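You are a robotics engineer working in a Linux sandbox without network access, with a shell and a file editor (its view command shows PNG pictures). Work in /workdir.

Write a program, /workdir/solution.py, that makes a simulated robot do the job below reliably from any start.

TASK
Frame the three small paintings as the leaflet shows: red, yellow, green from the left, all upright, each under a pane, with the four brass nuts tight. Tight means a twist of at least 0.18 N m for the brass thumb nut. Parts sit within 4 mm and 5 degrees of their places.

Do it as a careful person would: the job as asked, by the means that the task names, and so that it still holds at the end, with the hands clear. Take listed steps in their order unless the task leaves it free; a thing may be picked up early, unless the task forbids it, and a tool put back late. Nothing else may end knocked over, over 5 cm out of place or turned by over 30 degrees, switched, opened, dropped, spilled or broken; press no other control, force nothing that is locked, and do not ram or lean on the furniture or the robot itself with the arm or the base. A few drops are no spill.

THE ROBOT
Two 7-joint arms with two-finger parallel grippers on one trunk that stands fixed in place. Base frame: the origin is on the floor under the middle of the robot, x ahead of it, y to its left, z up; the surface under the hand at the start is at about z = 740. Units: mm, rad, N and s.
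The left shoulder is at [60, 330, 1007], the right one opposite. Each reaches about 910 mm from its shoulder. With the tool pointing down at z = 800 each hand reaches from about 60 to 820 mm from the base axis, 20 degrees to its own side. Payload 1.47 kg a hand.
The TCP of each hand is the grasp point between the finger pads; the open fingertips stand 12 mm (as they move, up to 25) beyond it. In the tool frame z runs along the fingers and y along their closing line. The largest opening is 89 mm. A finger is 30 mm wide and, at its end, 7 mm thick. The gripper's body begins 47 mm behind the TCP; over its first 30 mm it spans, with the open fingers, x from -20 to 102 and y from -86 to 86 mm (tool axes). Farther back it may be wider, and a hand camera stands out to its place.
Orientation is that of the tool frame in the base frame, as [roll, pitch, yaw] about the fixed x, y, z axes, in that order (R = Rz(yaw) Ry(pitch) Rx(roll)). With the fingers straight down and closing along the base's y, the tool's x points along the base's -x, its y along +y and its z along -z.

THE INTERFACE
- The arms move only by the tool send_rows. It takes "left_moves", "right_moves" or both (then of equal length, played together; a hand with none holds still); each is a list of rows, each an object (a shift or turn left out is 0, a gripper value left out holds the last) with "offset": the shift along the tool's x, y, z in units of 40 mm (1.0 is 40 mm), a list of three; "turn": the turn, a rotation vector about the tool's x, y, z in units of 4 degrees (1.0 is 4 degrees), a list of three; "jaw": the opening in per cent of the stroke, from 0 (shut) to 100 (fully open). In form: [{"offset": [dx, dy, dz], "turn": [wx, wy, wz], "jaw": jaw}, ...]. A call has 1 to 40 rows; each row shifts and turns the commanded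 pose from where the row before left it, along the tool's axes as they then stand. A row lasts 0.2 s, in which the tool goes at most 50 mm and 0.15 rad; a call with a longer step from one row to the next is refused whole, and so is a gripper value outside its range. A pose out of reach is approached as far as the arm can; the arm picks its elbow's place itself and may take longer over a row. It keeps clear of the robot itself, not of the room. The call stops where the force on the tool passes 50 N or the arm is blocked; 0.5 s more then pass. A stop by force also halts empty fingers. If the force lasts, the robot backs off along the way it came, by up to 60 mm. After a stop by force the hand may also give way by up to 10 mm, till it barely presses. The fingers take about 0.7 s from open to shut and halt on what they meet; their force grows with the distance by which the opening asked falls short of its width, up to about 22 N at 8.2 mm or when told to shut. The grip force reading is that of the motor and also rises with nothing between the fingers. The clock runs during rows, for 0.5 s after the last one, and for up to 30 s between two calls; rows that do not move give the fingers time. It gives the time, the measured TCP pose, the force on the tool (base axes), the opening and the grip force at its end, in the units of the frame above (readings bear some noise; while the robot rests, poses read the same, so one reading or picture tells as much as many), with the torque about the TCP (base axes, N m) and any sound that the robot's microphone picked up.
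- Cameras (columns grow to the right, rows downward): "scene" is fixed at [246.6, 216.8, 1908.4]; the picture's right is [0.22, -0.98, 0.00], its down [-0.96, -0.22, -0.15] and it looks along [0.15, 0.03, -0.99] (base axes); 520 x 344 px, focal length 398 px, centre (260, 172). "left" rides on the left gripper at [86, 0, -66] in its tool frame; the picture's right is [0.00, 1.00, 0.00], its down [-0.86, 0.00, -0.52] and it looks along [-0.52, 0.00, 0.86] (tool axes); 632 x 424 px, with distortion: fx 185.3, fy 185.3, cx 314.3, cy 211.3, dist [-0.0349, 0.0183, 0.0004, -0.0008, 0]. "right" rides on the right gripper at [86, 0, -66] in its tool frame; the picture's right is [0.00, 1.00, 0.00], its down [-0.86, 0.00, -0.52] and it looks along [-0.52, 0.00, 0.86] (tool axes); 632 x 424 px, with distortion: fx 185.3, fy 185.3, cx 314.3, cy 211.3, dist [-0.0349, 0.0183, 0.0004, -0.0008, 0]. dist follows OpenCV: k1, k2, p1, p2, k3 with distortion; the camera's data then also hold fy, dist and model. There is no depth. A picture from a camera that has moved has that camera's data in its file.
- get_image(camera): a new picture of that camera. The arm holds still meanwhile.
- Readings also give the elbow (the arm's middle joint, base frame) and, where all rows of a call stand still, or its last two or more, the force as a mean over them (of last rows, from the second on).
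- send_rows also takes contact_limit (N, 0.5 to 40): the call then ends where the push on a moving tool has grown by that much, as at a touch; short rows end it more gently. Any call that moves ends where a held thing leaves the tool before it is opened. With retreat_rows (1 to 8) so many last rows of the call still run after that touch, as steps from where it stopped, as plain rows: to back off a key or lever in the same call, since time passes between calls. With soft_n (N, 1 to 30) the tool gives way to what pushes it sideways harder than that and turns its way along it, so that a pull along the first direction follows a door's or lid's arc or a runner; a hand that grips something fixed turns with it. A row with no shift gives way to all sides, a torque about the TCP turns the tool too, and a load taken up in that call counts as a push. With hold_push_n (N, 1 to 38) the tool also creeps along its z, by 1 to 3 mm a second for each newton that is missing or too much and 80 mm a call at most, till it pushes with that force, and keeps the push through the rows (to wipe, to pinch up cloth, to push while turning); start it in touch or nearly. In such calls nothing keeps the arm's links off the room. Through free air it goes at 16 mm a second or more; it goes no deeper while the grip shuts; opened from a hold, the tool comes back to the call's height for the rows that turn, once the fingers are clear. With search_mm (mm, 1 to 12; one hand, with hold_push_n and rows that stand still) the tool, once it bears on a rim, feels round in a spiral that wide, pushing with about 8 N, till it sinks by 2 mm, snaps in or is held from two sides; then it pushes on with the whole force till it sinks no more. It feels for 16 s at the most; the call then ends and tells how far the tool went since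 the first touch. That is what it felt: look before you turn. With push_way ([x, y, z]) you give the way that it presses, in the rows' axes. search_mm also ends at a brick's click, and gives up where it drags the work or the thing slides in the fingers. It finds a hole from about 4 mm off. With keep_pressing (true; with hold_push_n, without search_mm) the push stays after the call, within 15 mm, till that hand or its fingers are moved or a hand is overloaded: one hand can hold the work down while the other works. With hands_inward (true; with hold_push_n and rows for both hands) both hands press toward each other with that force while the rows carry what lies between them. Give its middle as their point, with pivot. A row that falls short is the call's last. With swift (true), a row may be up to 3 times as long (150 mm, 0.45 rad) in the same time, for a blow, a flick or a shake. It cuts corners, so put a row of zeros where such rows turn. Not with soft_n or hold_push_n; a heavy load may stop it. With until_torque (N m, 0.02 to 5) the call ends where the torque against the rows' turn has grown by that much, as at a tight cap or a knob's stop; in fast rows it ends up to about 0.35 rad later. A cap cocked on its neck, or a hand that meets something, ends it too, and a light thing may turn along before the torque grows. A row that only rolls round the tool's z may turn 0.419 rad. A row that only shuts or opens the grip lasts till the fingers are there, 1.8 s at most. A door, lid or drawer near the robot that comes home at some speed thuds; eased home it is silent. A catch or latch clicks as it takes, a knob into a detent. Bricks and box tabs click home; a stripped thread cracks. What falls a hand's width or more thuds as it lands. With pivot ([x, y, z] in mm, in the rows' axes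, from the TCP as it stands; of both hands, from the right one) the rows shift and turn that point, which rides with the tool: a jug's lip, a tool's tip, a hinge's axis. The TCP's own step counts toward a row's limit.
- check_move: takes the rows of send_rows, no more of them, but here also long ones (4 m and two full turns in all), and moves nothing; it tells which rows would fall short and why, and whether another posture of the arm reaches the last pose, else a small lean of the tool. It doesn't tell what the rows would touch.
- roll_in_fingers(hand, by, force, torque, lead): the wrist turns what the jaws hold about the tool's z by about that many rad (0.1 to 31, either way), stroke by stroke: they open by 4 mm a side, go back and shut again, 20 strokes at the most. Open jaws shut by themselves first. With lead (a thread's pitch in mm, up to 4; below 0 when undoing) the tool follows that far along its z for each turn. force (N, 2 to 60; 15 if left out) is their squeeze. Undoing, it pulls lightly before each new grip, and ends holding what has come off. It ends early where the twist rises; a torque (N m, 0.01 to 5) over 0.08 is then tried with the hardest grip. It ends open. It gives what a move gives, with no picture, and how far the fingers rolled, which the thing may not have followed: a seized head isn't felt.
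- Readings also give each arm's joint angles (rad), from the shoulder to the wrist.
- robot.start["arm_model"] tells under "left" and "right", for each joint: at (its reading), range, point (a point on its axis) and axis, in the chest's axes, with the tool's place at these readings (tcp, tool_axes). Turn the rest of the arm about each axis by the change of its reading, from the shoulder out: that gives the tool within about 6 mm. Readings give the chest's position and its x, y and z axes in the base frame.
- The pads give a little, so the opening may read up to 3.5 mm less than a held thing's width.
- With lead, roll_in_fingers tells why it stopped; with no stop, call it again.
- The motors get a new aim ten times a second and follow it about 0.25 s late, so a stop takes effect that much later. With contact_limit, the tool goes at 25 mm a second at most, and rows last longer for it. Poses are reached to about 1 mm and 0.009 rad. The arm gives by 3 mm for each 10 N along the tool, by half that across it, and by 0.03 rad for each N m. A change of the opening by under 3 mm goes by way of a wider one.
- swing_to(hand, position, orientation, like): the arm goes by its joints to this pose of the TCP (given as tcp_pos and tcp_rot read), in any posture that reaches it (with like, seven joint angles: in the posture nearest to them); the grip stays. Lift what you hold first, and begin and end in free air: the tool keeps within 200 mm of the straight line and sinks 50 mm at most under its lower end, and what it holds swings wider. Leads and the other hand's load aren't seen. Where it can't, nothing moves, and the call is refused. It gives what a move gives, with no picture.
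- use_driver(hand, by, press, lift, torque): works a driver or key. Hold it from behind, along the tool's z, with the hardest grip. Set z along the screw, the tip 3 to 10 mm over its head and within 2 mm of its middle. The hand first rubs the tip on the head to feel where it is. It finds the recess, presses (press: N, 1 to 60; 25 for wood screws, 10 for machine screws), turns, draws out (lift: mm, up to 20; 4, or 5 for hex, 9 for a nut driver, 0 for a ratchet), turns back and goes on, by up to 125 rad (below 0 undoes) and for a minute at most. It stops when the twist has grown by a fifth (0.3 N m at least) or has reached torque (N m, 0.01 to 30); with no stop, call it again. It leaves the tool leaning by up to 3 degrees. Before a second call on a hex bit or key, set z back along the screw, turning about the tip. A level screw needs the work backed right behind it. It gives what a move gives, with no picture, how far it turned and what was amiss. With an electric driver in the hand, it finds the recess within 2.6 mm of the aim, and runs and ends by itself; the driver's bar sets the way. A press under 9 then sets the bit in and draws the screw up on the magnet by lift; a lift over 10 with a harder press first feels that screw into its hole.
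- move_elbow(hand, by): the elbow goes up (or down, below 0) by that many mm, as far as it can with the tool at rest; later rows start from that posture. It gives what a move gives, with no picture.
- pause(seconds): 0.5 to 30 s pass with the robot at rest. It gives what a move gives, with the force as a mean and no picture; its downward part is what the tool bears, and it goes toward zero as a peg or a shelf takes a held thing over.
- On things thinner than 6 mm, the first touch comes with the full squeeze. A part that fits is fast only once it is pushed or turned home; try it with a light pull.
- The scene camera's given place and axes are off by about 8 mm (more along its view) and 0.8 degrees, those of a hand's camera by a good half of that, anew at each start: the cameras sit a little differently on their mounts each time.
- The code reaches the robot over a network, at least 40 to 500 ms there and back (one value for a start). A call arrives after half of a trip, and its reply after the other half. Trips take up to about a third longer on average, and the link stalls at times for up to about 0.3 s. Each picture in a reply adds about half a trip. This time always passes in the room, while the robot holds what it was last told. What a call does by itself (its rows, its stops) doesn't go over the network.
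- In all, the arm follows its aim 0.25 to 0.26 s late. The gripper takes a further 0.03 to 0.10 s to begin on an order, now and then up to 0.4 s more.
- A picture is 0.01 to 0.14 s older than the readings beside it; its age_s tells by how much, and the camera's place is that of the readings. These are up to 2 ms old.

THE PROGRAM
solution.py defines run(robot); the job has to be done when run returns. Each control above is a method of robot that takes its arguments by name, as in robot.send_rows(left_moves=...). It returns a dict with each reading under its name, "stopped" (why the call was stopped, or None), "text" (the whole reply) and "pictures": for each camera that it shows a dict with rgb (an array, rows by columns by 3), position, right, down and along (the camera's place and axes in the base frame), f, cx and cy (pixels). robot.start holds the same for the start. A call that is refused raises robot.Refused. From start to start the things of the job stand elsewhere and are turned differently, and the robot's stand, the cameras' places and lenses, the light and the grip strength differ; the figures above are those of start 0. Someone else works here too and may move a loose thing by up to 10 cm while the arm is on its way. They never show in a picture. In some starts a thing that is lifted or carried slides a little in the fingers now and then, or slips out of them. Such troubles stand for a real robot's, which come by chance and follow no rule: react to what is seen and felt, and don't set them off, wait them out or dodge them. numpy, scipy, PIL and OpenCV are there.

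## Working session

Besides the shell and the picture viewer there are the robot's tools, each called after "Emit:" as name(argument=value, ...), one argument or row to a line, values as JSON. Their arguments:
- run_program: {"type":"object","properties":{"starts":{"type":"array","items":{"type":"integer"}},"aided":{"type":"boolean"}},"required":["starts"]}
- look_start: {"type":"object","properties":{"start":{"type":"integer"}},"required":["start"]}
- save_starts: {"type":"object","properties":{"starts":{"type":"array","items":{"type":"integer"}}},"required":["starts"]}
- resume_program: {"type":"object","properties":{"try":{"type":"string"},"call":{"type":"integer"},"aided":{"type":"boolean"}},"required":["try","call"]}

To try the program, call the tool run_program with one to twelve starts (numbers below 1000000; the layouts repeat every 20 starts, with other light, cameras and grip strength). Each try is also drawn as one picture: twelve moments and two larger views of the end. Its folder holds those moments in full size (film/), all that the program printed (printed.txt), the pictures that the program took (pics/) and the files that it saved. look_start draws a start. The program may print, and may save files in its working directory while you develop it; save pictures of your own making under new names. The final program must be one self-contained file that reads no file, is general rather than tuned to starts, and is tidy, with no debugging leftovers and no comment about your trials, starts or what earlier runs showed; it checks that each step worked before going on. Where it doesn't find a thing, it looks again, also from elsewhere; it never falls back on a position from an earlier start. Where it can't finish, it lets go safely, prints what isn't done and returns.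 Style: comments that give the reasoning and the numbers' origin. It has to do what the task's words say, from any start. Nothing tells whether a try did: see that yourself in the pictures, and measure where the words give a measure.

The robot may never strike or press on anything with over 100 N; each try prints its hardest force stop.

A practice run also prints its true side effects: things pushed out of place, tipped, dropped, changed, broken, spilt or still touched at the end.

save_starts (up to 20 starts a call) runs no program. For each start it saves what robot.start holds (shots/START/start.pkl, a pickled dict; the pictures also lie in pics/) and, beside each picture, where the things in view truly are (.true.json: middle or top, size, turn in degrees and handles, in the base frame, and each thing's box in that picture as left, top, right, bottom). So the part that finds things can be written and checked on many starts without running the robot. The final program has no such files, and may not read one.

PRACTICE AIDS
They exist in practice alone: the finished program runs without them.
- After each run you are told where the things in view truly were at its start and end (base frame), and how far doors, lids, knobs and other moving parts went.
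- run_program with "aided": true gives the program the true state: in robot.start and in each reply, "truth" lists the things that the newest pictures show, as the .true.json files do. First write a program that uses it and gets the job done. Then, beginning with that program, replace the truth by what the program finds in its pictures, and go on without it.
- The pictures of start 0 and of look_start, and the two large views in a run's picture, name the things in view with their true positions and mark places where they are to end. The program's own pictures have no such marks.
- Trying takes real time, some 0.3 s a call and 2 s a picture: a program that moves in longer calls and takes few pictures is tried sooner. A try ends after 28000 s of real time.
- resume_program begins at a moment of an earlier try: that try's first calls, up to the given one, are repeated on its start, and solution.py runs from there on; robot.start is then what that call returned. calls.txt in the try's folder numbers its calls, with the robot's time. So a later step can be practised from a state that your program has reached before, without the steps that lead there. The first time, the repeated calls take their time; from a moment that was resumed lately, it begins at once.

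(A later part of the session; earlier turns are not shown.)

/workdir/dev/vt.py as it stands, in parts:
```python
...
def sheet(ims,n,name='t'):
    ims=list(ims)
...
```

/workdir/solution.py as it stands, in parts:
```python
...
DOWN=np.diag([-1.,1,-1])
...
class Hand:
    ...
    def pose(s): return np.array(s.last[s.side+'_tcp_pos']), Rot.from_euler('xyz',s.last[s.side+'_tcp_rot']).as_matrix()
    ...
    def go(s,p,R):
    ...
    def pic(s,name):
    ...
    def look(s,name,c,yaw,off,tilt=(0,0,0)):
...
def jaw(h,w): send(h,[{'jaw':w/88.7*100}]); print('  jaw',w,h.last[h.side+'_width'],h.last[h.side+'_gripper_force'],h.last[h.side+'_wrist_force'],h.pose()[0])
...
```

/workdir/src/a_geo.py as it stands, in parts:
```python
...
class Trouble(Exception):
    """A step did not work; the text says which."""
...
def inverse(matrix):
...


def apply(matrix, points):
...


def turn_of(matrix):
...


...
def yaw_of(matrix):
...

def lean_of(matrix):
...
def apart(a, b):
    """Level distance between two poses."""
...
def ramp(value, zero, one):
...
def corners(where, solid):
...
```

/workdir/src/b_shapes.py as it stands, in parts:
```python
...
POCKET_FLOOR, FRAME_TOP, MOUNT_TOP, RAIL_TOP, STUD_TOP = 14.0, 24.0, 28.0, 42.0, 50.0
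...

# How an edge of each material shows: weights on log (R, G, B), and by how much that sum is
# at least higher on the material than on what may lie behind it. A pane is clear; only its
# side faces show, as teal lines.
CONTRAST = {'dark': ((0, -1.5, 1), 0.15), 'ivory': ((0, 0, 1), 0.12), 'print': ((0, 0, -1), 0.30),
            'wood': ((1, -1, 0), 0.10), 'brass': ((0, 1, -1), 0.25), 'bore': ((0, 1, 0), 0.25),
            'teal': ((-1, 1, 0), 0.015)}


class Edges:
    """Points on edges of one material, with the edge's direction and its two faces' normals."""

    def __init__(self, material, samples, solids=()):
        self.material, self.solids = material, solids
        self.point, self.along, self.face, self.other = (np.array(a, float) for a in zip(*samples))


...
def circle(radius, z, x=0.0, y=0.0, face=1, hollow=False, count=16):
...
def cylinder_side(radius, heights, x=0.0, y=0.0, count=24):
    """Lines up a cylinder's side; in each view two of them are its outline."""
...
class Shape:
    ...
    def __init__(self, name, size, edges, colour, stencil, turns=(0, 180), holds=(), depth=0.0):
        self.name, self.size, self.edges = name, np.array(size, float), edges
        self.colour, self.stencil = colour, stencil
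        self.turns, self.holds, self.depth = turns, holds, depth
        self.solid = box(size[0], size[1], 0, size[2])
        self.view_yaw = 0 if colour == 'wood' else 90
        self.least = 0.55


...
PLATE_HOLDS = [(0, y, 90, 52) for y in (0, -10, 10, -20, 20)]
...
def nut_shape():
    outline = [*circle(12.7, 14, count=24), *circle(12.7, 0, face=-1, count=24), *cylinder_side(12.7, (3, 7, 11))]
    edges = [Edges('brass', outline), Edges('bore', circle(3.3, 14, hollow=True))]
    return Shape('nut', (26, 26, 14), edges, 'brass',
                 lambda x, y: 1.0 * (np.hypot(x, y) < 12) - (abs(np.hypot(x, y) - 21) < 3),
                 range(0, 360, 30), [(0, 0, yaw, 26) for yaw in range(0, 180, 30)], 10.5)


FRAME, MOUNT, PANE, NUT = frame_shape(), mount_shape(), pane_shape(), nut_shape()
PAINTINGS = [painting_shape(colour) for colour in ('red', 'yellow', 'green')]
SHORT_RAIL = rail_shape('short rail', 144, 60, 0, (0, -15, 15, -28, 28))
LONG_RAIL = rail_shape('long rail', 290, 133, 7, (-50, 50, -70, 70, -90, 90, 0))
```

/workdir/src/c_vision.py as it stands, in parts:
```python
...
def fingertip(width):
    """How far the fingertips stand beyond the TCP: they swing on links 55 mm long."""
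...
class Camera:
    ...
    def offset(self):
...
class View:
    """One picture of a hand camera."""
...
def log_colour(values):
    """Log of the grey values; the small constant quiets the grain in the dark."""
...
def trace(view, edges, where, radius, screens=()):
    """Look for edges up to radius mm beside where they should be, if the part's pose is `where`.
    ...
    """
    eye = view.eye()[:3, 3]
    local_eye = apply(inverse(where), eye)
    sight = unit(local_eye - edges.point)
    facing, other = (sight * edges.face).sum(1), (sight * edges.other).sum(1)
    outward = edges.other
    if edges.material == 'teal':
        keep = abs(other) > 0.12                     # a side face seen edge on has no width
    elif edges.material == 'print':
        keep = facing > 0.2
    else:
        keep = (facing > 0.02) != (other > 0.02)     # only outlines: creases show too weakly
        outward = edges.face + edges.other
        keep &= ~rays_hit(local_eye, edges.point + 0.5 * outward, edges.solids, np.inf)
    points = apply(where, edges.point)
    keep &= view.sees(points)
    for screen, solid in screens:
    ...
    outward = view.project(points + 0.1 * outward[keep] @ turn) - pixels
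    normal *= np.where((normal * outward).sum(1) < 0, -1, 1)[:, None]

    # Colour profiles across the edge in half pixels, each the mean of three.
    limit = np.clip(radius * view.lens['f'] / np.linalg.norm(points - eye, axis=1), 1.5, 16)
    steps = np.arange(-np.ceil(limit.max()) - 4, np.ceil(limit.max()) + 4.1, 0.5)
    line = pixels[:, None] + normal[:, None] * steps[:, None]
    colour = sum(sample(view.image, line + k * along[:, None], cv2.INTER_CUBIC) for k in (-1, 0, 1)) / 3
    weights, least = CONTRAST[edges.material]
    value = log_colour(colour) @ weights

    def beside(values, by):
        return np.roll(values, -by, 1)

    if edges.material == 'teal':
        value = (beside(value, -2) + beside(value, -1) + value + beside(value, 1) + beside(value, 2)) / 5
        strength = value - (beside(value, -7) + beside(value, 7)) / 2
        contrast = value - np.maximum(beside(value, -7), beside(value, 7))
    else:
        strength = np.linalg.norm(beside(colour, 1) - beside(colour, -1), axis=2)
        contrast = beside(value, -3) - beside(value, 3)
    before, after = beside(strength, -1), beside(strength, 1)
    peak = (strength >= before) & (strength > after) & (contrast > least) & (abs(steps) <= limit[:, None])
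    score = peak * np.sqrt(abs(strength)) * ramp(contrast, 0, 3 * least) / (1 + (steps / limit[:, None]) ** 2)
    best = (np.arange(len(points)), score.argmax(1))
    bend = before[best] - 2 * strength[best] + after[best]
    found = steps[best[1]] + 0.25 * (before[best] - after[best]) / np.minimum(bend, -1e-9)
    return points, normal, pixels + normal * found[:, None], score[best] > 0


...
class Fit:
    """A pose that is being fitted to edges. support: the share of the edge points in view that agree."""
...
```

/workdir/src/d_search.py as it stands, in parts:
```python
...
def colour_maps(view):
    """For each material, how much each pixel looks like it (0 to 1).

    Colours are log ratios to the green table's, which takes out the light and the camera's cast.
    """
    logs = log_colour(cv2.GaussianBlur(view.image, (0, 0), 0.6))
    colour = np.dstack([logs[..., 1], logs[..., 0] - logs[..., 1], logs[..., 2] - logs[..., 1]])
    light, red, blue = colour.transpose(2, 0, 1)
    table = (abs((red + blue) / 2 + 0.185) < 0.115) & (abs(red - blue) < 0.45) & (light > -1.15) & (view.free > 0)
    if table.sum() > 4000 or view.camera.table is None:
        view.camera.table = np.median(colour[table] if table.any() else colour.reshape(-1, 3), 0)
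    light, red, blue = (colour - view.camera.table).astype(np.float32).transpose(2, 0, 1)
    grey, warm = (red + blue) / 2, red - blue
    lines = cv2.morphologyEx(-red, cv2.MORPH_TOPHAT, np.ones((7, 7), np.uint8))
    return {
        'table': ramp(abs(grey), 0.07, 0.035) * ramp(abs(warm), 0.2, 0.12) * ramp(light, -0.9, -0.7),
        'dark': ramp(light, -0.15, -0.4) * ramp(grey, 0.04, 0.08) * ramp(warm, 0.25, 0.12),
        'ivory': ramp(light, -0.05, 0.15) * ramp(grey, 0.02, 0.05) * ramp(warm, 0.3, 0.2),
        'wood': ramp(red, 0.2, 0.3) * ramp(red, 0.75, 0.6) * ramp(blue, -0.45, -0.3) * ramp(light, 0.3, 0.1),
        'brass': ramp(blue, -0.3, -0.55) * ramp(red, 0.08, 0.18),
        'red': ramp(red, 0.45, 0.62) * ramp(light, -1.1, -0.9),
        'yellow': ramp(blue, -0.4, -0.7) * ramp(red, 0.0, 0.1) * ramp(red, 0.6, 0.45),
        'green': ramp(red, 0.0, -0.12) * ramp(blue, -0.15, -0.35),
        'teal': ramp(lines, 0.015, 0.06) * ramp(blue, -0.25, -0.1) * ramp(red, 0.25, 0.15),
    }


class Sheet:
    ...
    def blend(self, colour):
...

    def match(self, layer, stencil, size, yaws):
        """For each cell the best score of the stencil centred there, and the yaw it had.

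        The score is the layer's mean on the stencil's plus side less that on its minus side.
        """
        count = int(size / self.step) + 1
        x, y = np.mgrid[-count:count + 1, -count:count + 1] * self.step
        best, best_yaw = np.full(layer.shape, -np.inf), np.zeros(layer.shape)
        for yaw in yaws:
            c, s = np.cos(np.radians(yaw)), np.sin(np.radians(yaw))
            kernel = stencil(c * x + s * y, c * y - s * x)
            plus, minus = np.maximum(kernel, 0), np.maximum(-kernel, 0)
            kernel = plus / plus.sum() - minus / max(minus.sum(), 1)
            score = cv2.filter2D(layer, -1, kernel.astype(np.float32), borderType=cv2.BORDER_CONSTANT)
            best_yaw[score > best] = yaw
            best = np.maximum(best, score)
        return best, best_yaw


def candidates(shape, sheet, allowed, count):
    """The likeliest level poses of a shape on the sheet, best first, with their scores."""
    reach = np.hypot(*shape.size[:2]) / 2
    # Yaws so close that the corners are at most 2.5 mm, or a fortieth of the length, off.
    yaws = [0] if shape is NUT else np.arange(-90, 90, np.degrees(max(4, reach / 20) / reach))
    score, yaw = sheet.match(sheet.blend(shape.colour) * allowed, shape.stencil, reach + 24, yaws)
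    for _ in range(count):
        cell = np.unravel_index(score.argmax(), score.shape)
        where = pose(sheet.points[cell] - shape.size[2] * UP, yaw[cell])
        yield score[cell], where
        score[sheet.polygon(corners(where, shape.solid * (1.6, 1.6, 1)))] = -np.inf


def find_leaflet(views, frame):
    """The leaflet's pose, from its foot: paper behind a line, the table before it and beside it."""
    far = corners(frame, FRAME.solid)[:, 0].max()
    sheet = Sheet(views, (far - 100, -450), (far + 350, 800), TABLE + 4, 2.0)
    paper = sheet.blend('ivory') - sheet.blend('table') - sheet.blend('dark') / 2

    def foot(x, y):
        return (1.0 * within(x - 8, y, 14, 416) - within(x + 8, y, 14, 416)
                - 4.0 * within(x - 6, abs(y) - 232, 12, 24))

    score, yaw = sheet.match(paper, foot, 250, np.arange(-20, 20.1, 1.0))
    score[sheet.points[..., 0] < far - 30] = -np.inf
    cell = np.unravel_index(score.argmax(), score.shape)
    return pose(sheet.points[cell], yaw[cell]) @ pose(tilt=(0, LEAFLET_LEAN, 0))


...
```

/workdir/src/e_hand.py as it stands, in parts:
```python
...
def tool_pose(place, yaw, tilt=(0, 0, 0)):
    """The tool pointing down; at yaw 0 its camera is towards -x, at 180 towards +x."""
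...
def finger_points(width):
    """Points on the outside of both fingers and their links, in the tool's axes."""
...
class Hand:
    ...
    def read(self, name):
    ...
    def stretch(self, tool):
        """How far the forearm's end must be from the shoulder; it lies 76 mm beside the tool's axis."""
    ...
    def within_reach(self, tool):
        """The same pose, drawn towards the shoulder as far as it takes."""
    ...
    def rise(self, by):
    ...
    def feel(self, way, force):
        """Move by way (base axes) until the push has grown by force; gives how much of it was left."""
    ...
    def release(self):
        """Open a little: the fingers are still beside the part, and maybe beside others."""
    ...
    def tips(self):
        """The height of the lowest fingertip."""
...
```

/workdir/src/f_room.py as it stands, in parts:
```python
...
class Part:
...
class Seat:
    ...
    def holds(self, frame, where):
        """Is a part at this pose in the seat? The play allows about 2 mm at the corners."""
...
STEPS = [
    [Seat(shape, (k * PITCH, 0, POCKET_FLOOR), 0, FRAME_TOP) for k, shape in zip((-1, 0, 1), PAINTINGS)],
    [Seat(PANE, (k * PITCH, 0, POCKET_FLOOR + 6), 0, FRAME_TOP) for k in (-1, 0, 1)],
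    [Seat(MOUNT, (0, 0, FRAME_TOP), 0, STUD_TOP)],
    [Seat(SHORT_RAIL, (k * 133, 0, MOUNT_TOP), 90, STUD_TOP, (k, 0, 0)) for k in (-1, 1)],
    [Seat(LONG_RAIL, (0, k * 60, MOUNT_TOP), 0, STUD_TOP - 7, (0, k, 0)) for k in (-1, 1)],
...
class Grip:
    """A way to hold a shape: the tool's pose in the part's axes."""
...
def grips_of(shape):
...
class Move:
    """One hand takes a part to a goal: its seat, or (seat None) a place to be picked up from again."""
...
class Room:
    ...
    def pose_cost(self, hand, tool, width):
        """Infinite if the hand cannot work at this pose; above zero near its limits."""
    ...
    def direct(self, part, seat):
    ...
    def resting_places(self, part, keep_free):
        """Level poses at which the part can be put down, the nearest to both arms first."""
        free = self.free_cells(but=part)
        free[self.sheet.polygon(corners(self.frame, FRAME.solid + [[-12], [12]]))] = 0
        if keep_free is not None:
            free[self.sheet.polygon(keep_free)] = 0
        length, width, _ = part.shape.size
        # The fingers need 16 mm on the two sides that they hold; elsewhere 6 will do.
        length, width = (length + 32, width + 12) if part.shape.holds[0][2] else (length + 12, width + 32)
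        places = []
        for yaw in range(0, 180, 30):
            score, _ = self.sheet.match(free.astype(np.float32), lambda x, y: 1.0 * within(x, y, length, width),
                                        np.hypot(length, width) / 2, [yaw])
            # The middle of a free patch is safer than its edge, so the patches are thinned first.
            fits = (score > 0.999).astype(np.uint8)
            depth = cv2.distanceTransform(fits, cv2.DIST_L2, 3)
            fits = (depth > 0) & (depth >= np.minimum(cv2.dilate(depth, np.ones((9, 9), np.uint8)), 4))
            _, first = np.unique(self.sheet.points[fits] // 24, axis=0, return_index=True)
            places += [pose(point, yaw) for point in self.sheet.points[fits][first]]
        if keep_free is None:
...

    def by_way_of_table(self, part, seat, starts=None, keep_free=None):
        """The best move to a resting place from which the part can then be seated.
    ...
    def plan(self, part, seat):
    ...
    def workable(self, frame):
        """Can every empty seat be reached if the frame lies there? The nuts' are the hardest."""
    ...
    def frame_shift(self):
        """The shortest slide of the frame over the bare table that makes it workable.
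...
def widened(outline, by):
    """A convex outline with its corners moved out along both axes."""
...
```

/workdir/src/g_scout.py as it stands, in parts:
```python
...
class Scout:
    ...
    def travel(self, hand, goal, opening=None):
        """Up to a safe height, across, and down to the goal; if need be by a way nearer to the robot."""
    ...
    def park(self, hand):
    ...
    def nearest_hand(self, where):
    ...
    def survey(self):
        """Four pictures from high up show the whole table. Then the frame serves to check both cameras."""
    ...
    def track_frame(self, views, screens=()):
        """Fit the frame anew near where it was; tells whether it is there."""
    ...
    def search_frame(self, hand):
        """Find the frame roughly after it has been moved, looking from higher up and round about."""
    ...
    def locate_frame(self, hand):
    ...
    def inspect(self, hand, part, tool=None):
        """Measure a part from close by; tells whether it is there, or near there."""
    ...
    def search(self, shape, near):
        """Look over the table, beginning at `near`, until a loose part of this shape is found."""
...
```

View /workdir/view/t.png

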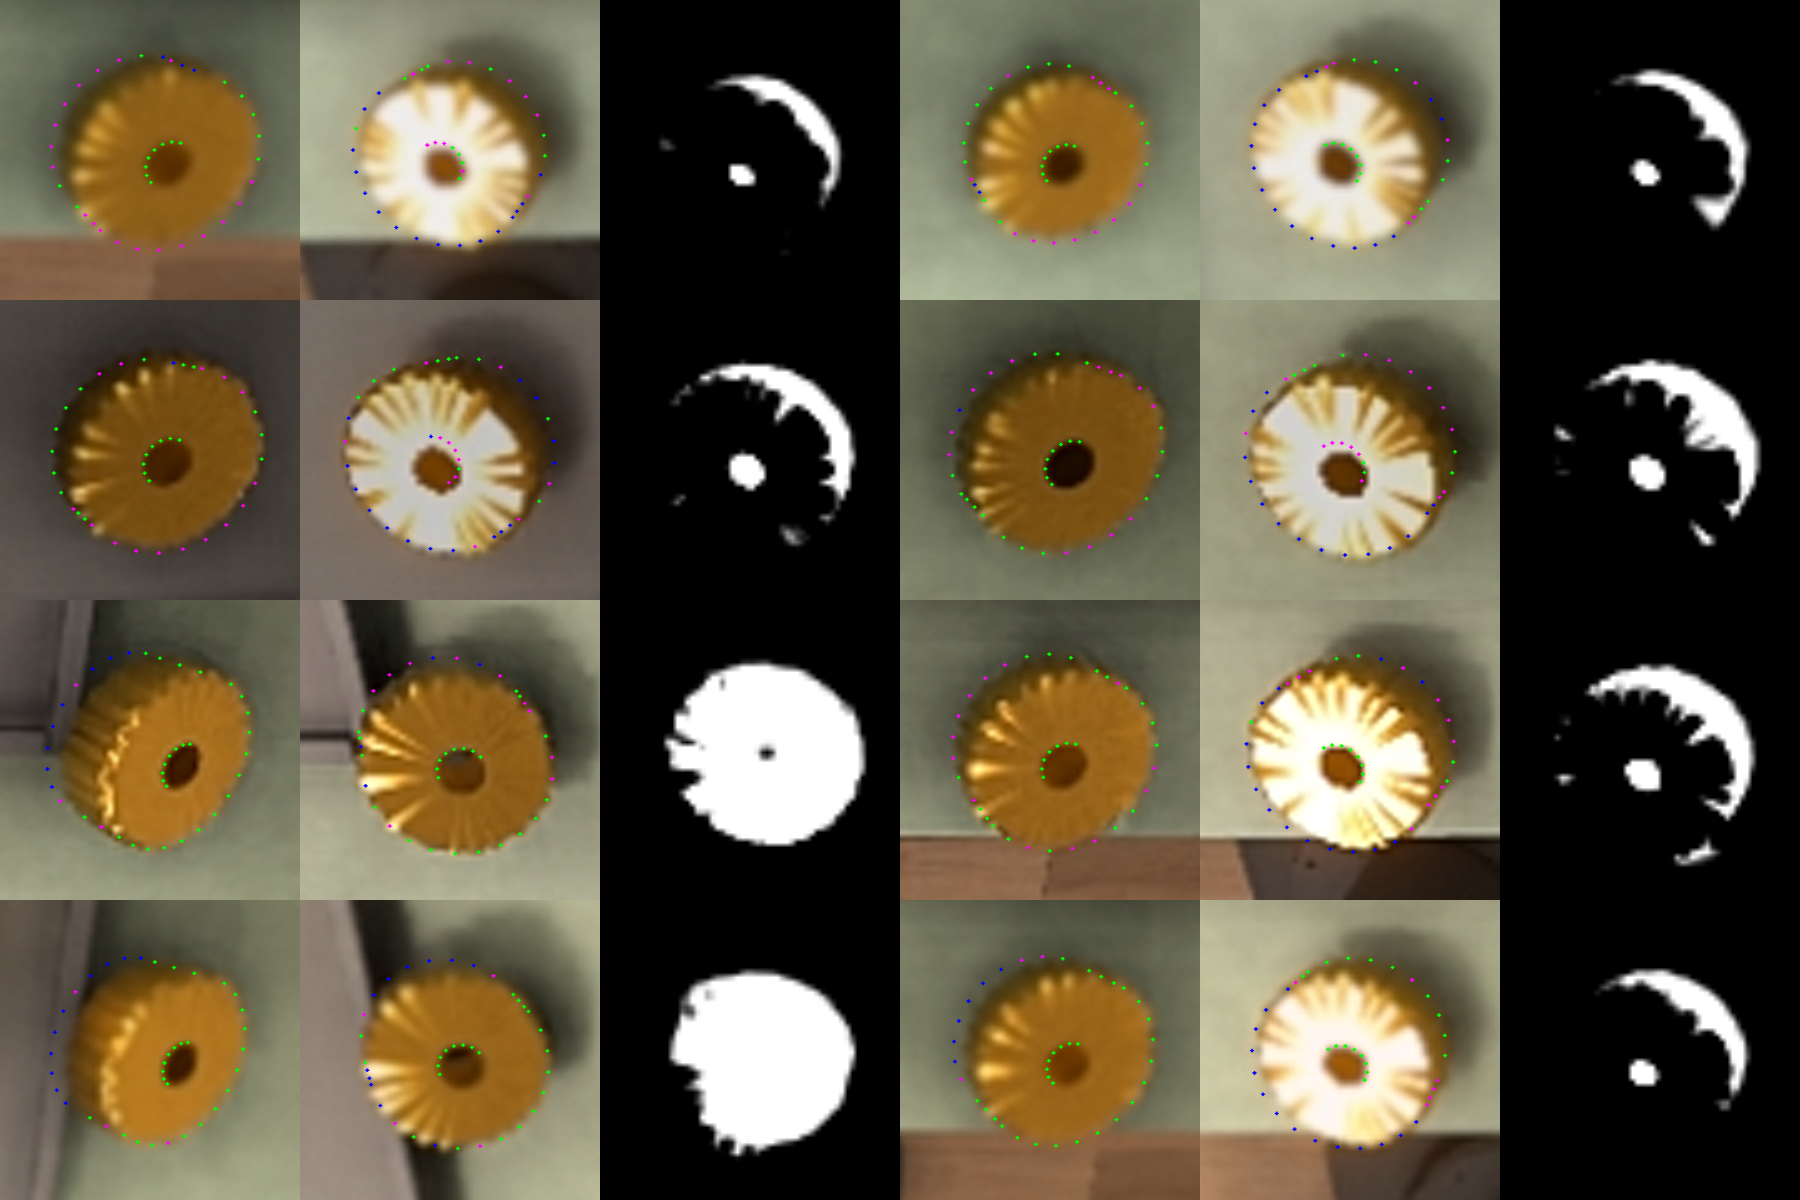

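```bash
cd /workdir && python - <<'EOF'
p='/workdir/src/b_shapes.py'; s=open(p).read()
a=s.index("# How an edge of each"); b=s.index("class Edges")
s=s[:a]+'''# How an edge of each material shows: weights on log (R, G, B), and by how much that sum is
# at least higher on the material than on what may lie behind it. Brass is yellow, or glares white.
# A pane is clear; only its side faces show, as teal lines.
CONTRAST = {'dark': [((0, -1.5, 1), 0.15)], 'ivory': [((0, 0, 1), 0.12)], 'print': [((0, 0, -1), 0.30)],
            'wood': [((1, -1, 0), 0.10)], 'brass': [((0, 1, -1), 0.25), ((1, 0, 0), 0.35)],
            'bore': [((0, 1, 0), 0.25)], 'teal': [((-1, 1, 0), 0.015)]}


'''+s[b:]
s=s.replace("outline = [*circle(12.7, 14, count=24), *circle(12.7, 0, face=-1, count=24), *cylinder_side(12.7, (3, 7, 11))]",
"outline = [*circle(12.2, 13.6, count=24), *circle(12.2, 0.4, face=-1, count=24), *cylinder_side(12.4, (3, 7, 11))]")
s=s.replace("self.least = 0.55","self.least = 0.45")
open(p,'w').write(s)
p='/workdir/src/c_vision.py'; s=open(p).read()
s=s.replace("elif edges.material == 'print':","elif edges.material in ('print', 'bore'):")
s=s.replace('''    weights, least = CONTRAST[edges.material]
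    value = log_colour(colour) @ weights
''','''    value = log_colour(colour) @ np.array([np.divide(*way) for way in CONTRAST[edges.material]]).T
''')
s=s.replace('''        value = (beside(value, -2) + beside(value, -1) + value + beside(value, 1) + beside(value, 2)) / 5
''','''        value = sum(beside(value[..., 0], by) for by in range(-2, 3)) / 5
''')
s=s.replace("contrast = beside(value, -3) - beside(value, 3)","contrast = (beside(value, -3) - beside(value, 3)).max(2)")
s=s.replace("(contrast > least)","(contrast > 1)").replace("ramp(contrast, 0, 3 * least)","ramp(contrast, 0, 3)")
open(p,'w').write(s)
p='/workdir/src/d_search.py'; s=open(p).read()
s=s.replace("np.ones((7, 7), np.uint8))\n    return {","np.ones((11, 11), np.uint8))\n    return {")
s=s.replace('''    score, yaw = sheet.match(sheet.blend(shape.colour) * allowed, shape.stencil, reach + 24, yaws)
''','''    # Glare hides a nut or a pane's sides in some views, and the thin lines of two views do not coincide.
    layers = sheet.layers(shape.colour) if shape in (NUT, PANE) else [sheet.blend(shape.colour)]
    score, yaw = sheet.match([layer * allowed for layer in layers], shape.stencil, reach + 24, yaws)
''')
s=s.replace('''    def match(self, layer, stencil, size, yaws):
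        """For each cell the best score of the stencil centred there, and the yaw it had.

        The score is the layer's mean''','''    def match(self, layers, stencil, size, yaws):
        """For each cell the best score of the stencil centred there, and the yaw it had.

        The score is a layer's mean''')
s=s.replace("np.full(layer.shape, -np.inf), np.zeros(layer.shape)","np.full(layers[0].shape, -np.inf), np.zeros(layers[0].shape)")
s=s.replace('''            kernel = plus / plus.sum() - minus / max(minus.sum(), 1)
            score = cv2.filter2D(layer, -1, kernel.astype(np.float32), borderType=cv2.BORDER_CONSTANT)
''','''            kernel = (plus / plus.sum() - minus / max(minus.sum(), 1)).astype(np.float32)
            score = np.max([cv2.filter2D(layer.astype(np.float32), -1, kernel, borderType=cv2.BORDER_CONSTANT)
                            for layer in layers], 0)
''')
s=s.replace("sheet.match(paper,","sheet.match([paper],")
open(p,'w').write(s)
p='/workdir/src/f_room.py'; s=open(p).read()
s=s.replace("self.sheet.match(free.astype(np.float32), lambda","self.sheet.match([free], lambda")
open(p,'w').write(s)
EOF
cat > src/h_job.py <<'EOF'
# ---------------------------------------------------------------------------
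# The job
# ---------------------------------------------------------------------------

TIGHT = 0.27                 # N m: half as much again as is asked for
# Where a part is tried, in mm beside its seat: the arm's own scatter often does it at the second go.
TRIES = [(0, 0), (0, 0), (0.7, 0), (-0.7, 0), (0, 0.7), (0, -0.7)]


class Job(Scout):

    def do(self):
        self.survey()
        for step in STEPS:
            failures = 0
            while any(seat not in self.room.filled for seat in step):
                try:
                    self.make_workable()
                    self.fill(*self.choose([seat for seat in step if seat not in self.room.filled]))
                except Trouble as trouble:
                    failures += 1
                    if failures > 3 + 2 * len(step):
                        raise
                    print(f'Trying again: {trouble}.')
                    self.empty_hands()

    def choose(self, seats):
        """The part and seat that are easiest to bring together."""
        room = self.room
        for shape in dict.fromkeys(seat.shape for seat in seats):
            if not any(part.shape is shape for part in room.loose):
                # A pane is hard to see from afar, but is likely to lie near where the paintings lay.
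                self.search(shape, room.rests[-1].pose if room.rests else room.frame)
        pairs = [(part, seat) for seat in seats for part in room.loose if part.shape is seat.shape]
        return min(pairs, key=lambda pair: room.direct(*pair).cost)

    def fill(self, part, seat):
        """Bring the part into its seat, if need be by way of the table and the other hand."""
        room = self.room
        for _ in range(5):
            self.find_again(part, room.plan(part, seat))
            if seat.holds(room.frame, part.pose) and part.shape is not NUT:
                break
            move = room.plan(part, seat)
            if np.isinf(move.cost):
                raise Trouble(f'no hand can bring the {part.shape.name} to its place')
            self.pick(part, move)
            if move.seat is None:
                self.set_down(move.hand, move.goal)
                continue
            self.insert(move.hand, seat, inverse(room.frame) @ move.goal)
            if part.shape is NUT:
                self.tighten(move.hand, seat)
                break
            if part.shape.holds is PLATE_HOLDS:
                self.bed_down(move.hand, seat)
                break
        else:
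            raise Trouble(f'the {part.shape.name} does not go into its place')
        room.loose.remove(part)
        room.filled.append(seat)

    def find_again(self, part, move):
        """A close look by the hand that is likely to take the part."""
        hand = self.use(move.hand or self.nearest_hand(part.pose))
        if not self.inspect(hand, part, part.pose @ move.grip.tool if move.hand else None):
            self.room.loose.remove(part)
            self.search(part.shape, part.pose)
            raise Trouble(f'a {part.shape.name} was not where it had been')

    # -- taking and putting down --

    def pick(self, part, move):
        hand, grip, shape = self.use(move.hand), move.grip, part.shape
        fingers = finger_points(grip.width)
        self.travel(hand, part.pose @ grip.tool @ pose((0, 0, -shape.depth - 22)), grip.width + 14)
        fit = refine([Fit(shape.edges, part.pose, (2, 2, 0.3, 0.5, 0.5, 1))], [hand.view()], (4, 2.5, 1.5, 1.0))
        if fit.support < 0.3:
            raise Trouble(f'the {shape.name} has moved')
        part.pose = fit.pose
        goal = part.pose @ grip.tool
        hand.align(goal @ pose((0, 0, -shape.depth - 2)), fingers, 0.8)
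        short = hand.feel(goal[:3, 3] - hand.tool()[:3, 3], 4)
        if short > max(1.2, shape.depth - 5.5):
            hand.rise(15)
            raise Trouble(f'the fingers met something beside the {shape.name}')
        if shape.depth < 6:
            hand.align(goal, fingers, 0.5, tries=4)
        hand.jaw(0)
        if abs(hand.read('width') - grip.width) > 3:
            hand.jaw(grip.width + 14)
            raise Trouble(f'the fingers did not close on the {shape.name} as they should')
        # The pads centre the part and square it up; along them it stays as it lay.
        slip = inverse(hand.tool()) @ goal
        hand.part, hand.grip_width = part, hand.read('width')
        hand.held = pose(slip[:3, 3] * (1, 0, 1), tilt=turn_of(slip) * (0, 1, 0)) @ inverse(grip.tool)
        if lean_of(part.pose) < 4 and apart(part.pose, self.room.frame) > 170:
            self.room.rests.append(Part(shape, pose(part.pose[:3, 3], yaw_of(part.pose))))
        hand.go(pose(8 * UP) @ hand.tool(), step=4.0, rest=0)

    def set_down(self, hand, where):
        """Lower the held part until it, or a fingertip, touches."""
        goal = where @ inverse(hand.held)
        self.travel(hand, pose(20 * UP) @ goal)
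        hand.align(pose(8 * UP) @ goal, finger_points(hand.grip_width), 1.0)
        hand.feel(-16 * UP, 3)
        hand.release()

    def empty_hands(self):
        for hand in self.hands:
            if hand.part:
                grip = Grip(hand.part.shape, 0, 0, 0)
                grip.tool = inverse(hand.held)
                move = self.room.by_way_of_table(hand.part, None, [Move(0, hand, grip)])
                try:
                    self.set_down(hand, move.goal if move.hand else hand.part.pose)
                except Trouble as trouble:
                    print(f'While putting a part down: {trouble}.')

    # -- seating --

    def sight(self, hand, placed):
        """One picture of the held part and the frame, from beside the seat so that the frame shows."""
        shape, room = hand.part.shape, self.room
        for _ in range(2):
            tool = room.frame @ placed @ inverse(hand.held)
            view = self.look(hand, tool @ pose((-90 if shape is MOUNT else -45, 0, 0)))
            # Between the pads a part can slide along x and z and turn about y; little else.
            turn = abs(hand.held[:3, :3].T)
            belief = np.r_[turn @ (1.5, 0.3, 0.5), turn @ (0.7, 2, 0.7)]
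            for looseness, radii in ((1, (3, 2, 1.5, 1.0)), (3, (10, 7, 4, 2.5, 1.5, 1.0))):
                fit = refine([Fit(shape.edges, view.tool @ hand.held, belief * looseness)], [view], radii)
                if fit.support > shape.least:
                    hand.held = inverse(view.tool) @ fit.pose
                    break
            if self.track_frame([view], [(view.tool @ hand.held, shape.solid)]):
                return
            self.search_frame(hand)
        raise Trouble('the frame is not where it was')

    def insert(self, hand, seat, placed):
        """Lower the held part into the seat (placed: its pose there, in the frame's axes) and let go.

        The play is 1 mm and the arm is good to half of that, so a part that stops on a rim or a stud
        is lifted and tried again.
        """
        shape, room = seat.shape, self.room

        def height():
            return (inverse(room.frame) @ hand.tool() @ hand.held)[2, 3]

        for _ in range(3):
            self.sight(hand, placed)
            outline = corners(hand.held, shape.solid)
            tool = room.frame @ placed @ inverse(hand.held)
            if np.isinf(room.pose_cost(hand, pose((-3, 0, 0)) @ tool, hand.grip_width)) and hand.stretch(tool) > REACH + 5:
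                raise Trouble(f'the place of the {shape.name} is out of reach')
            # The fingers stop on the frame; a plate drops the rest of the way. A nut stays on top of its stud.
            below_tips = apply(tool, finger_points(hand.grip_width))[:, 2].min() - (room.frame @ placed)[2, 3]
            end = STUD_TOP - 1 if shape is NUT else max(placed[2, 3], FRAME_TOP - below_tips)
            start = max(seat.entry, end) + (3 if shape.size[0] > 100 else 2)
            self.travel(hand, pose((start + 8 - placed[2, 3]) * UP) @ tool)
            for aside in TRIES:
                shift = np.r_[aside, start - placed[2, 3]] + 0.3 * seat.lean_to
                hand.align(room.frame @ pose(shift) @ placed @ inverse(hand.held), outline, 0.4)
                hand.feel((end - 1.5 - height()) * UP, 2.5)
                if end + 1.5 < height() < seat.entry - 5:
                    # It is on the studs, and rubs on them or on its neighbour.
                    hand.go(pose(room.frame[:3, :3] @ seat.lean_to * 0.7 + UP) @ hand.tool(), rest=0)
                    hand.feel((end - 1.5 - height()) * UP, 7)
                if height() < end + (0.8 if shape.holds is PLATE_HOLDS else 1.7):
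                    if shape is not NUT:
                        hand.release()
                    return
                hand.go(pose((start - height()) * UP) @ hand.tool(), step=8.0, rest=0)
        raise Trouble(f'the {shape.name} does not go into its place')

    def touch(self, hand, where, width):
        """The height above the table of what lies under the fingers near `where`."""
        self.travel(hand, pose((fingertip(width) + 14) * UP) @ where, width)
        hand.align(pose((fingertip(width) + 7) * UP) @ where, [(0, 0, 0)], 1.0)
        hand.feel(-14 * UP, 3)
        return hand.tips() - self.room.frame[2, 3]

    def bed_down(self, hand, seat):
        """See by touch that a plate lies flat in its pocket. One that hangs on the rim is pushed in."""
        room, shape = self.room, seat.shape
        top = room.frame @ seat.pose @ pose(shape.size[2] * UP)
        reach = hand.tool()[:3, 3] - top[:3, 3]
        tool = tool_pose(top[:3, 3] + reach * (1, 1, 0), yaw_of(hand.tool() @ DOWN))
        for attempt in range(5):
            excess = self.touch(hand, tool, 26) - seat.pose[2, 3] - shape.size[2]
            if abs(excess) < 1.1:
                return
            if excess < 0:
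                raise Trouble(f'the {shape.name} is not in its pocket')
            # Fingers that shut just above the frame, down to the plate's size, centre it over the pocket.
            width, yaws = (shape.size[1], (0, 180)) if attempt % 2 else (shape.size[0], (90, 270))
            tools = [room.frame @ tool_pose((seat.pose[0, 3], 0, FRAME_TOP + 0.5 + fingertip(width)), yaw) for yaw in yaws]
            squeeze = hand.within_reach(min(tools, key=lambda tool: room.pose_cost(hand, tool, width)))
            self.travel(hand, pose(14 * UP) @ squeeze, width + 12)
            hand.align(pose(5 * UP) @ squeeze, finger_points(width), 0.5)
            if hand.feel(squeeze[:3, 3] - hand.tool()[:3, 3], 3) < 1.5:
                hand.jaw(width - 1)
                hand.jaw(width + 12)
        raise Trouble(f'the {shape.name} does not lie flat in its pocket')

    def tighten(self, hand, seat):
        """Run the held nut down its stud: 7 turns of a thread of 1 mm pitch."""
        part, hand.part = hand.part, None
        part.pose = hand.tool() @ hand.held
        for _ in range(4):
            hand.reply = self.robot.roll_in_fingers(hand=hand.side, by=25.0, lead=1.0, torque=TIGHT)
            if hand.reply['stopped']:
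                break
        top = self.room.frame @ seat.pose @ pose(NUT.size[2] * UP)
        excess = self.touch(hand, tool_pose(top[:3, 3], yaw_of(hand.tool() @ DOWN)), 14) - RAIL_TOP - NUT.size[2]
        if abs(excess) > 1.5:
            raise Trouble('the nut did not run down its stud')

    # -- moving the frame --

    def make_workable(self):
        """If a stud is out of both hands' reach, or too near the leaflet, slide the frame a little."""
        room = self.room
        if room.workable(room.frame):
            return
        shift, swept, blocking = room.frame_shift()
        for part in blocking:
            self.find_again(part, Move(np.inf))
            move = room.by_way_of_table(part, None, keep_free=widened(swept[:, :2], 10))
            if np.isinf(move.cost):
                raise Trouble(f'there is no other place for the {part.shape.name} that lies before the frame')
            self.pick(part, move)
            self.set_down(move.hand, move.goal)
        hand = self.use(self.nearest_hand(room.frame))
        aim = room.frame[:3, 3] + shift
        self.locate_frame(hand)
        body = Part(FRAME, room.frame)
        grip = min(grips_of(FRAME), key=lambda grip: sum(
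            room.pose_cost(hand, pose(by) @ room.frame @ grip.tool, grip.width) for by in (0 * shift, shift)) + grip.cost)
        goal = body.pose @ grip.tool
        self.travel(hand, pose(25 * UP) @ goal, grip.width + 14)
        hand.align(pose((FRAME.depth + 2) * UP) @ goal, finger_points(grip.width), 1.0)
        if hand.feel(goal[:3, 3] - hand.tool()[:3, 3], 4) > FRAME.depth - 3.2:
            raise Trouble('the fingers found no hold on the frame')
        hand.jaw(0)
        before = hand.tool()
        hand.feel((aim - room.frame[:3, 3]) * (1, 1, 0), 15)
        room.frame = pose((hand.tool() - before)[:3, 3] * (1, 1, 0)) @ room.frame
        hand.jaw(grip.width + 14)
        self.locate_frame(hand)

    def finish(self):
        self.empty_hands()
        for hand in self.hands:
            self.park(hand)


def run(robot):
    job = Job(robot)
    try:
        job.do()
    except (Trouble, robot.Refused) as trouble:
        missing = [seat.shape.name for step in STEPS for seat in step if seat not in job.room.filled]
        print(f'Stopped: {trouble}. Not in place: {", ".join(missing)}.')
    else:
        print('The three paintings are framed and the four nuts are tight.')
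    job.finish()
EOF
cat > dev/hook.py <<'EOF'


# ======================= development hook (not part of the final program) =======================
import pickle, time, traceback, sys, functools
np.set_printoptions(precision=2, suppress=True, linewidth=220)
LOG = []; TRUTH = {}; STATE = dict(job=None, depth=0, stack=[])
NAMES = {'frame back': FRAME, 'window mount': MOUNT, 'acrylic pane': PANE, 'brass thumb nut': NUT, 'short frame rail': SHORT_RAIL,
         'long frame rail': LONG_RAIL, **{p.name: p for p in PAINTINGS}}
LINES = []
def say(*a):
    job = STATE['job']; t = max(h.reply['clock'] for h in job.hands) if job else 0
    LINES.append('%6.1f ' % t + '  ' * len(STATE['stack']) + ' '.join(str(x) for x in a))
def P(w): return '(%.1f %.1f %.1f y%.1f t%.1f)' % (*w[:3, 3], yaw_of(w), lean_of(w))
def vs(shape, w):
    ts = [t for t in (LOG[-1]['truth'] or []) if NAMES.get(t['name']) is shape] if LOG else []
    if not ts: return ''
    c = apply(w, (25 if shape is FRAME else shape.size[2] / 2) * UP); t = min(ts, key=lambda t: np.linalg.norm(c - t['centre']))
    m = 360 if shape in PAINTINGS else 180
    return 'TRUE-ERR %s yaw %.1f tilt %d' % ((c - t['centre']).round(1), 0 if shape is NUT else (yaw_of(w) - t['yaw'] + m / 2) % m - m / 2, t['tilt'])
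def wrap(cls, name, before=None, after=None):
    f = getattr(cls, name)
    @functools.wraps(f)
    def g(self, *a, **k):
        if before: say(name, before(self, *a, **k))
        STATE['stack'].append(name)
        try: r = f(self, *a, **k)
        except Trouble as e:
            say('TROUBLE', e); raise
        finally: STATE['stack'].pop()
        if after:
            m = after(self, r, *a, **k)
            if m is not None: say(name, '->', m)
        return r
    setattr(cls, name, g)
def _view(self):
    r = self.robot.get_image(camera=self.side); pic = r['pictures'][self.side]
    v = View(pic, self.camera, self.tool(), self.read('width')); job = STATE['job']
    LOG.append(dict(side=self.side, pic={k: x for k, x in pic.items() if k != 'rgb'}, tool=self.tool(), width=self.read('width'), truth=r.get('truth'),
                    stack=list(STATE['stack']), corr=self.camera.correction.copy(), off=self.camera.offset(), frame=job.room.frame,
                    held=(self.part.shape.name, self.held.copy()) if self.part else None, filled=[(s.shape.name, s.pose) for s in job.room.filled],
                    loose=[(p.shape.name, p.pose) for p in job.room.loose], leaflet=job.room.leaflet))
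    v.number = len(LOG)
    return v
Hand.view = _view
_refine = refine
def refine(fits, views, radii=(6, 4, 2.5, 1.5, 1.0), camera=None):
    f = _refine(fits, views, radii, camera)
    if STATE['stack'] and STATE['stack'][-1] in ('pick', 'sight', 'track_frame', 'calibrate'):
        d = inverse(f.start) @ f.pose
        say('fit', f.edges[0].material, '#', [v.number for v in views], 'sup %.2f n %d' % (f.support, f.count), 'moved', d[:3, 3], turn_of(d))
    return f
_measure = measure
def measure(shape, views, guess, screens):
    f = _measure(shape, views, guess, screens); say('measure #', [v.number for v in views], P(f.pose), 'sup %.2f n %d' % (f.support, f.count), vs(shape, f.pose)); return f
_send = Hand.send
def send(self, rows, **o):
    try: return _send(self, rows, **o)
    finally:
        j = self.read('joint angles'); st = self.reply['stopped']
        extra = [l for l in self.reply['text'].split('\n') if any(w in l for w in ('sound', 'hear', 'leant', 'short'))]
        if (st and 'as much as was asked' not in st) or extra or abs(j[6]) > 2.85 and self.reply['clock'] > 15: say('!!', self.side, st, extra, j, P(self.tool() @ DOWN))
Hand.send = send
_align = Hand.align
def align(self, goal, points, tolerance, tries=8):
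    t = self.reply['clock']; _align(self, goal, points, tolerance, tries); e = inverse(goal) @ self.tool()
    say('align %.1fs' % (self.reply['clock'] - t), 'miss %.2f' % np.linalg.norm(apply(goal, points) - apply(self.tool(), points), axis=1).max(), e[:3, 3], turn_of(e))
Hand.align = align
wrap(Hand, 'feel', after=lambda s, r, way, force: 'left %.1f of %.1f tips %.1f part %s F %s T %s %s' % (r, np.linalg.norm(way), s.tips(), (s.tool() @ s.held)[:3, 3].round(1) if s.part else '', s.read('wrist_force'), s.read('torque'), 'stop' if s.reply['stopped'] else ''))
wrap(Hand, 'jaw', after=lambda s, r, w: '%.0f: w %.1f f %.0f tips %.1f F %s' % (w, s.read('width'), s.read('gripper_force'), s.tips(), s.read('wrist_force')))
wrap(Job, 'calibrate', lambda s, h, b: h.side, lambda s, r, h, b: '%s %s %s %s' % (h.camera.correction[:3, 3], turn_of(h.camera.correction), P(s.room.frame), vs(FRAME, s.room.frame)))
wrap(Job, 'survey', None, lambda s, r: 'leaflet %s ' % P(s.room.leaflet) + ' '.join(p.shape.name[:5] + P(p.pose) for p in s.room.loose))
wrap(Job, 'track_frame', None, lambda s, r, *a: '%s %s %s' % (r, P(s.room.frame), vs(FRAME, s.room.frame)))
wrap(Job, 'search_frame', lambda s, h: h.side)
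wrap(Job, 'locate_frame', lambda s, h: h.side)
wrap(Job, 'inspect', lambda s, h, p, *a: '%s %s %s' % (h.side, p.shape.name, P(p.pose)), lambda s, r, *a: None if r else 'NOT FOUND')
wrap(Job, 'search', lambda s, sh, near: sh.name)
wrap(Job, 'fill', lambda s, p, seat: '===== %s %s' % (p.shape.name, seat.pose[:3, 3]))
wrap(Job, 'pick', lambda s, p, m: '%s cost %.1f grip %s goal %s %s j %s' % (m.hand.side, m.cost, P(m.grip.tool @ DOWN), P(m.goal), 'seat' if m.seat else 'RELAY', m.hand.read('joint angles')))
wrap(Job, 'set_down', lambda s, h, w: P(w))
wrap(Job, 'sight', None, lambda s, r, h, placed: '%s %s elbow %s' % (P(h.tool() @ h.held), vs(h.part.shape, h.tool() @ h.held), h.read('elbow')))
wrap(Job, 'insert', lambda s, *a: '')
wrap(Job, 'touch', None, lambda s, r, *a: '%.1f' % r)
wrap(Job, 'bed_down', lambda s, *a: '')
wrap(Job, 'tighten', lambda s, *a: '')
wrap(Room, 'frame_shift', None, lambda s, r: '%s blocking %s' % (r[0], [p.shape.name for p in r[2]]))
_run = run
_init = Job.__init__
def __init(self, robot): _init(self, robot); STATE['job'] = self
Job.__init__ = __init
class Spy:
    def __init__(s, r): s.r = r
    def __getattr__(s, n): return getattr(s.r, n)
    def roll_in_fingers(s, **k):
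        r = s.r.roll_in_fingers(**k); h = k['hand']
        say('roll', k['by'], r['stopped'], r.get('fingers rolled'), r.get('strokes'), r[h + '_tcp_pos'], r[h + '_joint angles'][6], r[h + '_width'],
            [l for l in r['text'].split('\n') if not l.startswith(('left_', 'right_', 'chest', 'clock', 'stopped', 'fingers', 'strokes', 'truth'))][:6])
        return r
def run(robot):
    t0 = time.time()
    try: _run(Spy(robot))
    except BaseException: say(traceback.format_exc()); print(traceback.format_exc()[-600:])
    finally:
        say('END real %.0f s' % (time.time() - t0)); print(LINES[-1])
        open('trace.txt', 'w').write('\n'.join(LINES) + '\n'); pickle.dump(LOG, open('log.pkl', 'wb'))
EOF
cat > dev/build.py <<'EOF'
import glob,sys
def source(): return '\n\n'.join(open(f).read() for f in sorted(glob.glob('/workdir/src/*.py')))
if __name__=='__main__':
    s=source()
    if 'final' not in sys.argv: s+=open('/workdir/dev/hook.py').read()+''.join('\n'+a for a in sys.argv[1:])+'\n'
    compile(s,'s','exec'); open('/workdir/solution.py','w').write(s)
EOF
python dev/build.py 'del STEPS[1:]' && python -c "import solution" && python -m pyflakes solution.py 2>/dev/null | head
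```

```text
(no output)
```

Emit:
run_program(
  starts=[0,3,13],
  aided=true,
)

```text
start 0: the program ran to its end; ended at 1044 s after 928 calls; force stops 0; side effects: none; picture: runs/012_start0/film.png
truly, at the start (base frame, mm): frame back middle [494.0, 169.0, 765.0], turned -175.0 degrees; red painting middle [490.0, -120.0, 757.0], turned -91.0 degrees; acrylic pane middle [596.0, -34.0, 756.0], turned -91.0 degrees; yellow painting middle [490.0, -207.0, 757.0], turned -91.0 degrees; acrylic pane middle [595.0, -121.0, 756.0], turned -91.0 degrees; green painting middle [491.0, -33.0, 757.0], turned -91.0 degrees; acrylic pane middle [595.0, -208.0, 756.0], turned -91.0 degrees; window mount middle [484.0, 445.0, 756.0], turned 3.0 degrees; short frame rail middle [312.0, -13.0, 753.0], turned 97.0 degrees; long frame rail middle [470.0, 679.0, 747.0], turned 2.0 degrees; short frame rail middle [396.0, -289.0, 747.0], turned 2.0 degrees; long frame rail middle [415.0, 582.0, 760.0], turned 6.0 degrees; brass thumb nut middle [401.0, -145.0, 753.0], turned -78.0 degrees; brass thumb nut middle [411.0, -226.0, 753.0], turned 89.0 degrees; brass thumb nut middle [361.0, -204.0, 753.0], turned -68.0 degrees; brass thumb nut middle [293.0, -302.0, 747.0], turned 44.0 degrees
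truly, at the end (base frame, mm): frame back middle [494.0, 169.0, 765.0], turned -175.0 degrees; red painting middle [412.0, 162.0, 757.0], turned 5.0 degrees; acrylic pane middle [596.0, -34.0, 756.0], turned -91.0 degrees; yellow painting middle [494.0, 168.0, 757.0], turned 5.0 degrees; acrylic pane middle [595.0, -121.0, 756.0], turned -91.0 degrees; green painting middle [576.0, 177.0, 757.0], turned -175.0 degrees; acrylic pane middle [595.0, -208.0, 756.0], turned -91.0 degrees; window mount middle [484.0, 445.0, 756.0], turned 3.0 degrees; short frame rail middle [312.0, -13.0, 753.0], turned 97.0 degrees; long frame rail middle [470.0, 679.0, 747.0], turned 2.0 degrees; short frame rail middle [396.0, -289.0, 747.0], turned 2.0 degrees; long frame rail middle [415.0, 582.0, 760.0], turned 6.0 degrees; brass thumb nut middle [401.0, -145.0, 753.0], turned -78.0 degrees; brass thumb nut middle [411.0, -226.0, 753.0], turned 89.0 degrees; brass thumb nut middle [361.0, -204.0, 753.0], turned -68.0 degrees; brass thumb nut middle [293.0, -302.0, 747.0], turned 44.0 degrees
Trying again: the red painting does not go into its place.
Trying again: the red painting does not go into its place.
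Trying again: the green painting does not go into its place.
Trying again: the green painting does not go into its place.
The three paintings are framed and the four nuts are tight.
1043.8 END real 1358 s

start 3: the program ran to its end; ended at 309 s after 197 calls; force stops 0; side effects: none; picture: runs/012_start3/film.png
truly, at the start (base frame, mm): frame back middle [587.0, 112.0, 765.0], turned 16.0 degrees; red painting middle [635.0, -175.0, 757.0], turned -90.0 degrees; acrylic pane middle [740.0, -88.0, 756.0], turned -90.0 degrees; yellow painting middle [635.0, -262.0, 757.0], turned -90.0 degrees; acrylic pane middle [740.0, -175.0, 756.0], turned -90.0 degrees; green painting middle [635.0, -88.0, 757.0], turned -90.0 degrees; acrylic pane middle [740.0, -262.0, 756.0], turned -90.0 degrees; window mount middle [632.0, 405.0, 756.0], turned -3.0 degrees; short frame rail middle [557.0, -120.0, 757.0], turned -90.0 degrees; long frame rail middle [637.0, 512.0, 761.0], turned -3.0 degrees; short frame rail middle [481.0, -82.0, 757.0], turned 86.0 degrees; long frame rail middle [649.0, 627.0, 753.0], turned -17.0 degrees; brass thumb nut middle [557.0, -230.0, 753.0], turned 90.0 degrees; brass thumb nut middle [673.0, -397.0, 747.0], turned 94.0 degrees; brass thumb nut middle [457.0, -264.0, 747.0], turned -25.0 degrees; brass thumb nut middle [529.0, -295.0, 753.0], turned -155.0 degrees
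truly, at the end (base frame, mm): frame back middle [587.0, 112.0, 765.0], turned 16.0 degrees; red painting middle [508.0, 89.0, 757.0], turned 16.0 degrees; acrylic pane middle [740.0, -88.0, 756.0], turned -90.0 degrees; yellow painting middle [587.0, 111.0, 757.0], turned 15.0 degrees; acrylic pane middle [740.0, -175.0, 756.0], turned -90.0 degrees; green painting middle [667.0, 134.0, 757.0], turned 16.0 degrees; acrylic pane middle [740.0, -262.0, 756.0], turned -90.0 degrees; window mount middle [632.0, 405.0, 756.0], turned -3.0 degrees; short frame rail middle [557.0, -120.0, 757.0], turned -90.0 degrees; long frame rail middle [637.0, 512.0, 761.0], turned -3.0 degrees; short frame rail middle [481.0, -82.0, 757.0], turned 86.0 degrees; long frame rail middle [649.0, 627.0, 753.0], turned -17.0 degrees; brass thumb nut middle [557.0, -230.0, 753.0], turned 90.0 degrees; brass thumb nut middle [673.0, -397.0, 747.0], turned 94.0 degrees; brass thumb nut middle [457.0, -264.0, 747.0], turned -25.0 degrees; brass thumb nut middle [529.0, -295.0, 753.0], turned -155.0 degrees
Trying again: the fingers did not close on the green painting as they should.
The three paintings are framed and the four nuts are tight.
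 309.0 END real 376 s

start 13: the program ran to its end; ended at 380 s after 246 calls; force stops 0; side effects: none; picture: runs/012_start13/film.png
truly, at the start (base frame, mm): frame back middle [626.0, 187.0, 765.0], turned -91.0 degrees; red painting middle [585.0, -125.0, 757.0], turned -90.0 degrees; acrylic pane middle [690.0, -38.0, 756.0], turned -90.0 degrees; yellow painting middle [585.0, -212.0, 757.0], turned -90.0 degrees; acrylic pane middle [690.0, -125.0, 756.0], turned -90.0 degrees; green painting middle [585.0, -38.0, 757.0], turned -90.0 degrees; acrylic pane middle [690.0, -212.0, 756.0], turned -90.0 degrees; window mount middle [580.0, 455.0, 756.0], turned 3.0 degrees; short frame rail middle [466.0, -54.0, 757.0], turned -80.0 degrees; long frame rail middle [575.0, 561.0, 761.0], turned 3.0 degrees; short frame rail middle [479.0, 123.0, 747.0], turned 102.0 degrees; long frame rail middle [540.0, 696.0, 748.0], turned -16.0 degrees; brass thumb nut middle [507.0, -180.0, 753.0], turned 90.0 degrees; brass thumb nut middle [500.0, -319.0, 747.0], turned 91.0 degrees; brass thumb nut middle [393.0, -199.0, 747.0], turned 73.0 degrees; brass thumb nut middle [421.0, -275.0, 750.0], turned 69.0 degrees
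truly, at the end (base frame, mm): frame back middle [626.0, 187.0, 765.0], turned -92.0 degrees; red painting middle [623.0, 105.0, 757.0], turned 89.0 degrees; acrylic pane middle [690.0, -38.0, 756.0], turned -90.0 degrees; yellow painting middle [625.0, 187.0, 757.0], turned 89.0 degrees; acrylic pane middle [690.0, -125.0, 756.0], turned -90.0 degrees; green painting middle [628.0, 269.0, 757.0], turned -92.0 degrees; acrylic pane middle [690.0, -212.0, 756.0], turned -90.0 degrees; window mount middle [580.0, 455.0, 756.0], turned 3.0 degrees; short frame rail middle [466.0, -54.0, 757.0], turned -80.0 degrees; long frame rail middle [575.0, 561.0, 761.0], turned 3.0 degrees; short frame rail middle [479.0, 123.0, 747.0], turned 102.0 degrees; long frame rail middle [540.0, 696.0, 748.0], turned -16.0 degrees; brass thumb nut middle [507.0, -180.0, 753.0], turned 90.0 degrees; brass thumb nut middle [500.0, -319.0, 747.0], turned 91.0 degrees; brass thumb nut middle [393.0, -199.0, 747.0], turned 73.0 degrees; brass thumb nut middle [421.0, -275.0, 750.0], turned 69.0 degrees
The three paintings are framed and the four nuts are tight.
 379.9 END real 460 s
```

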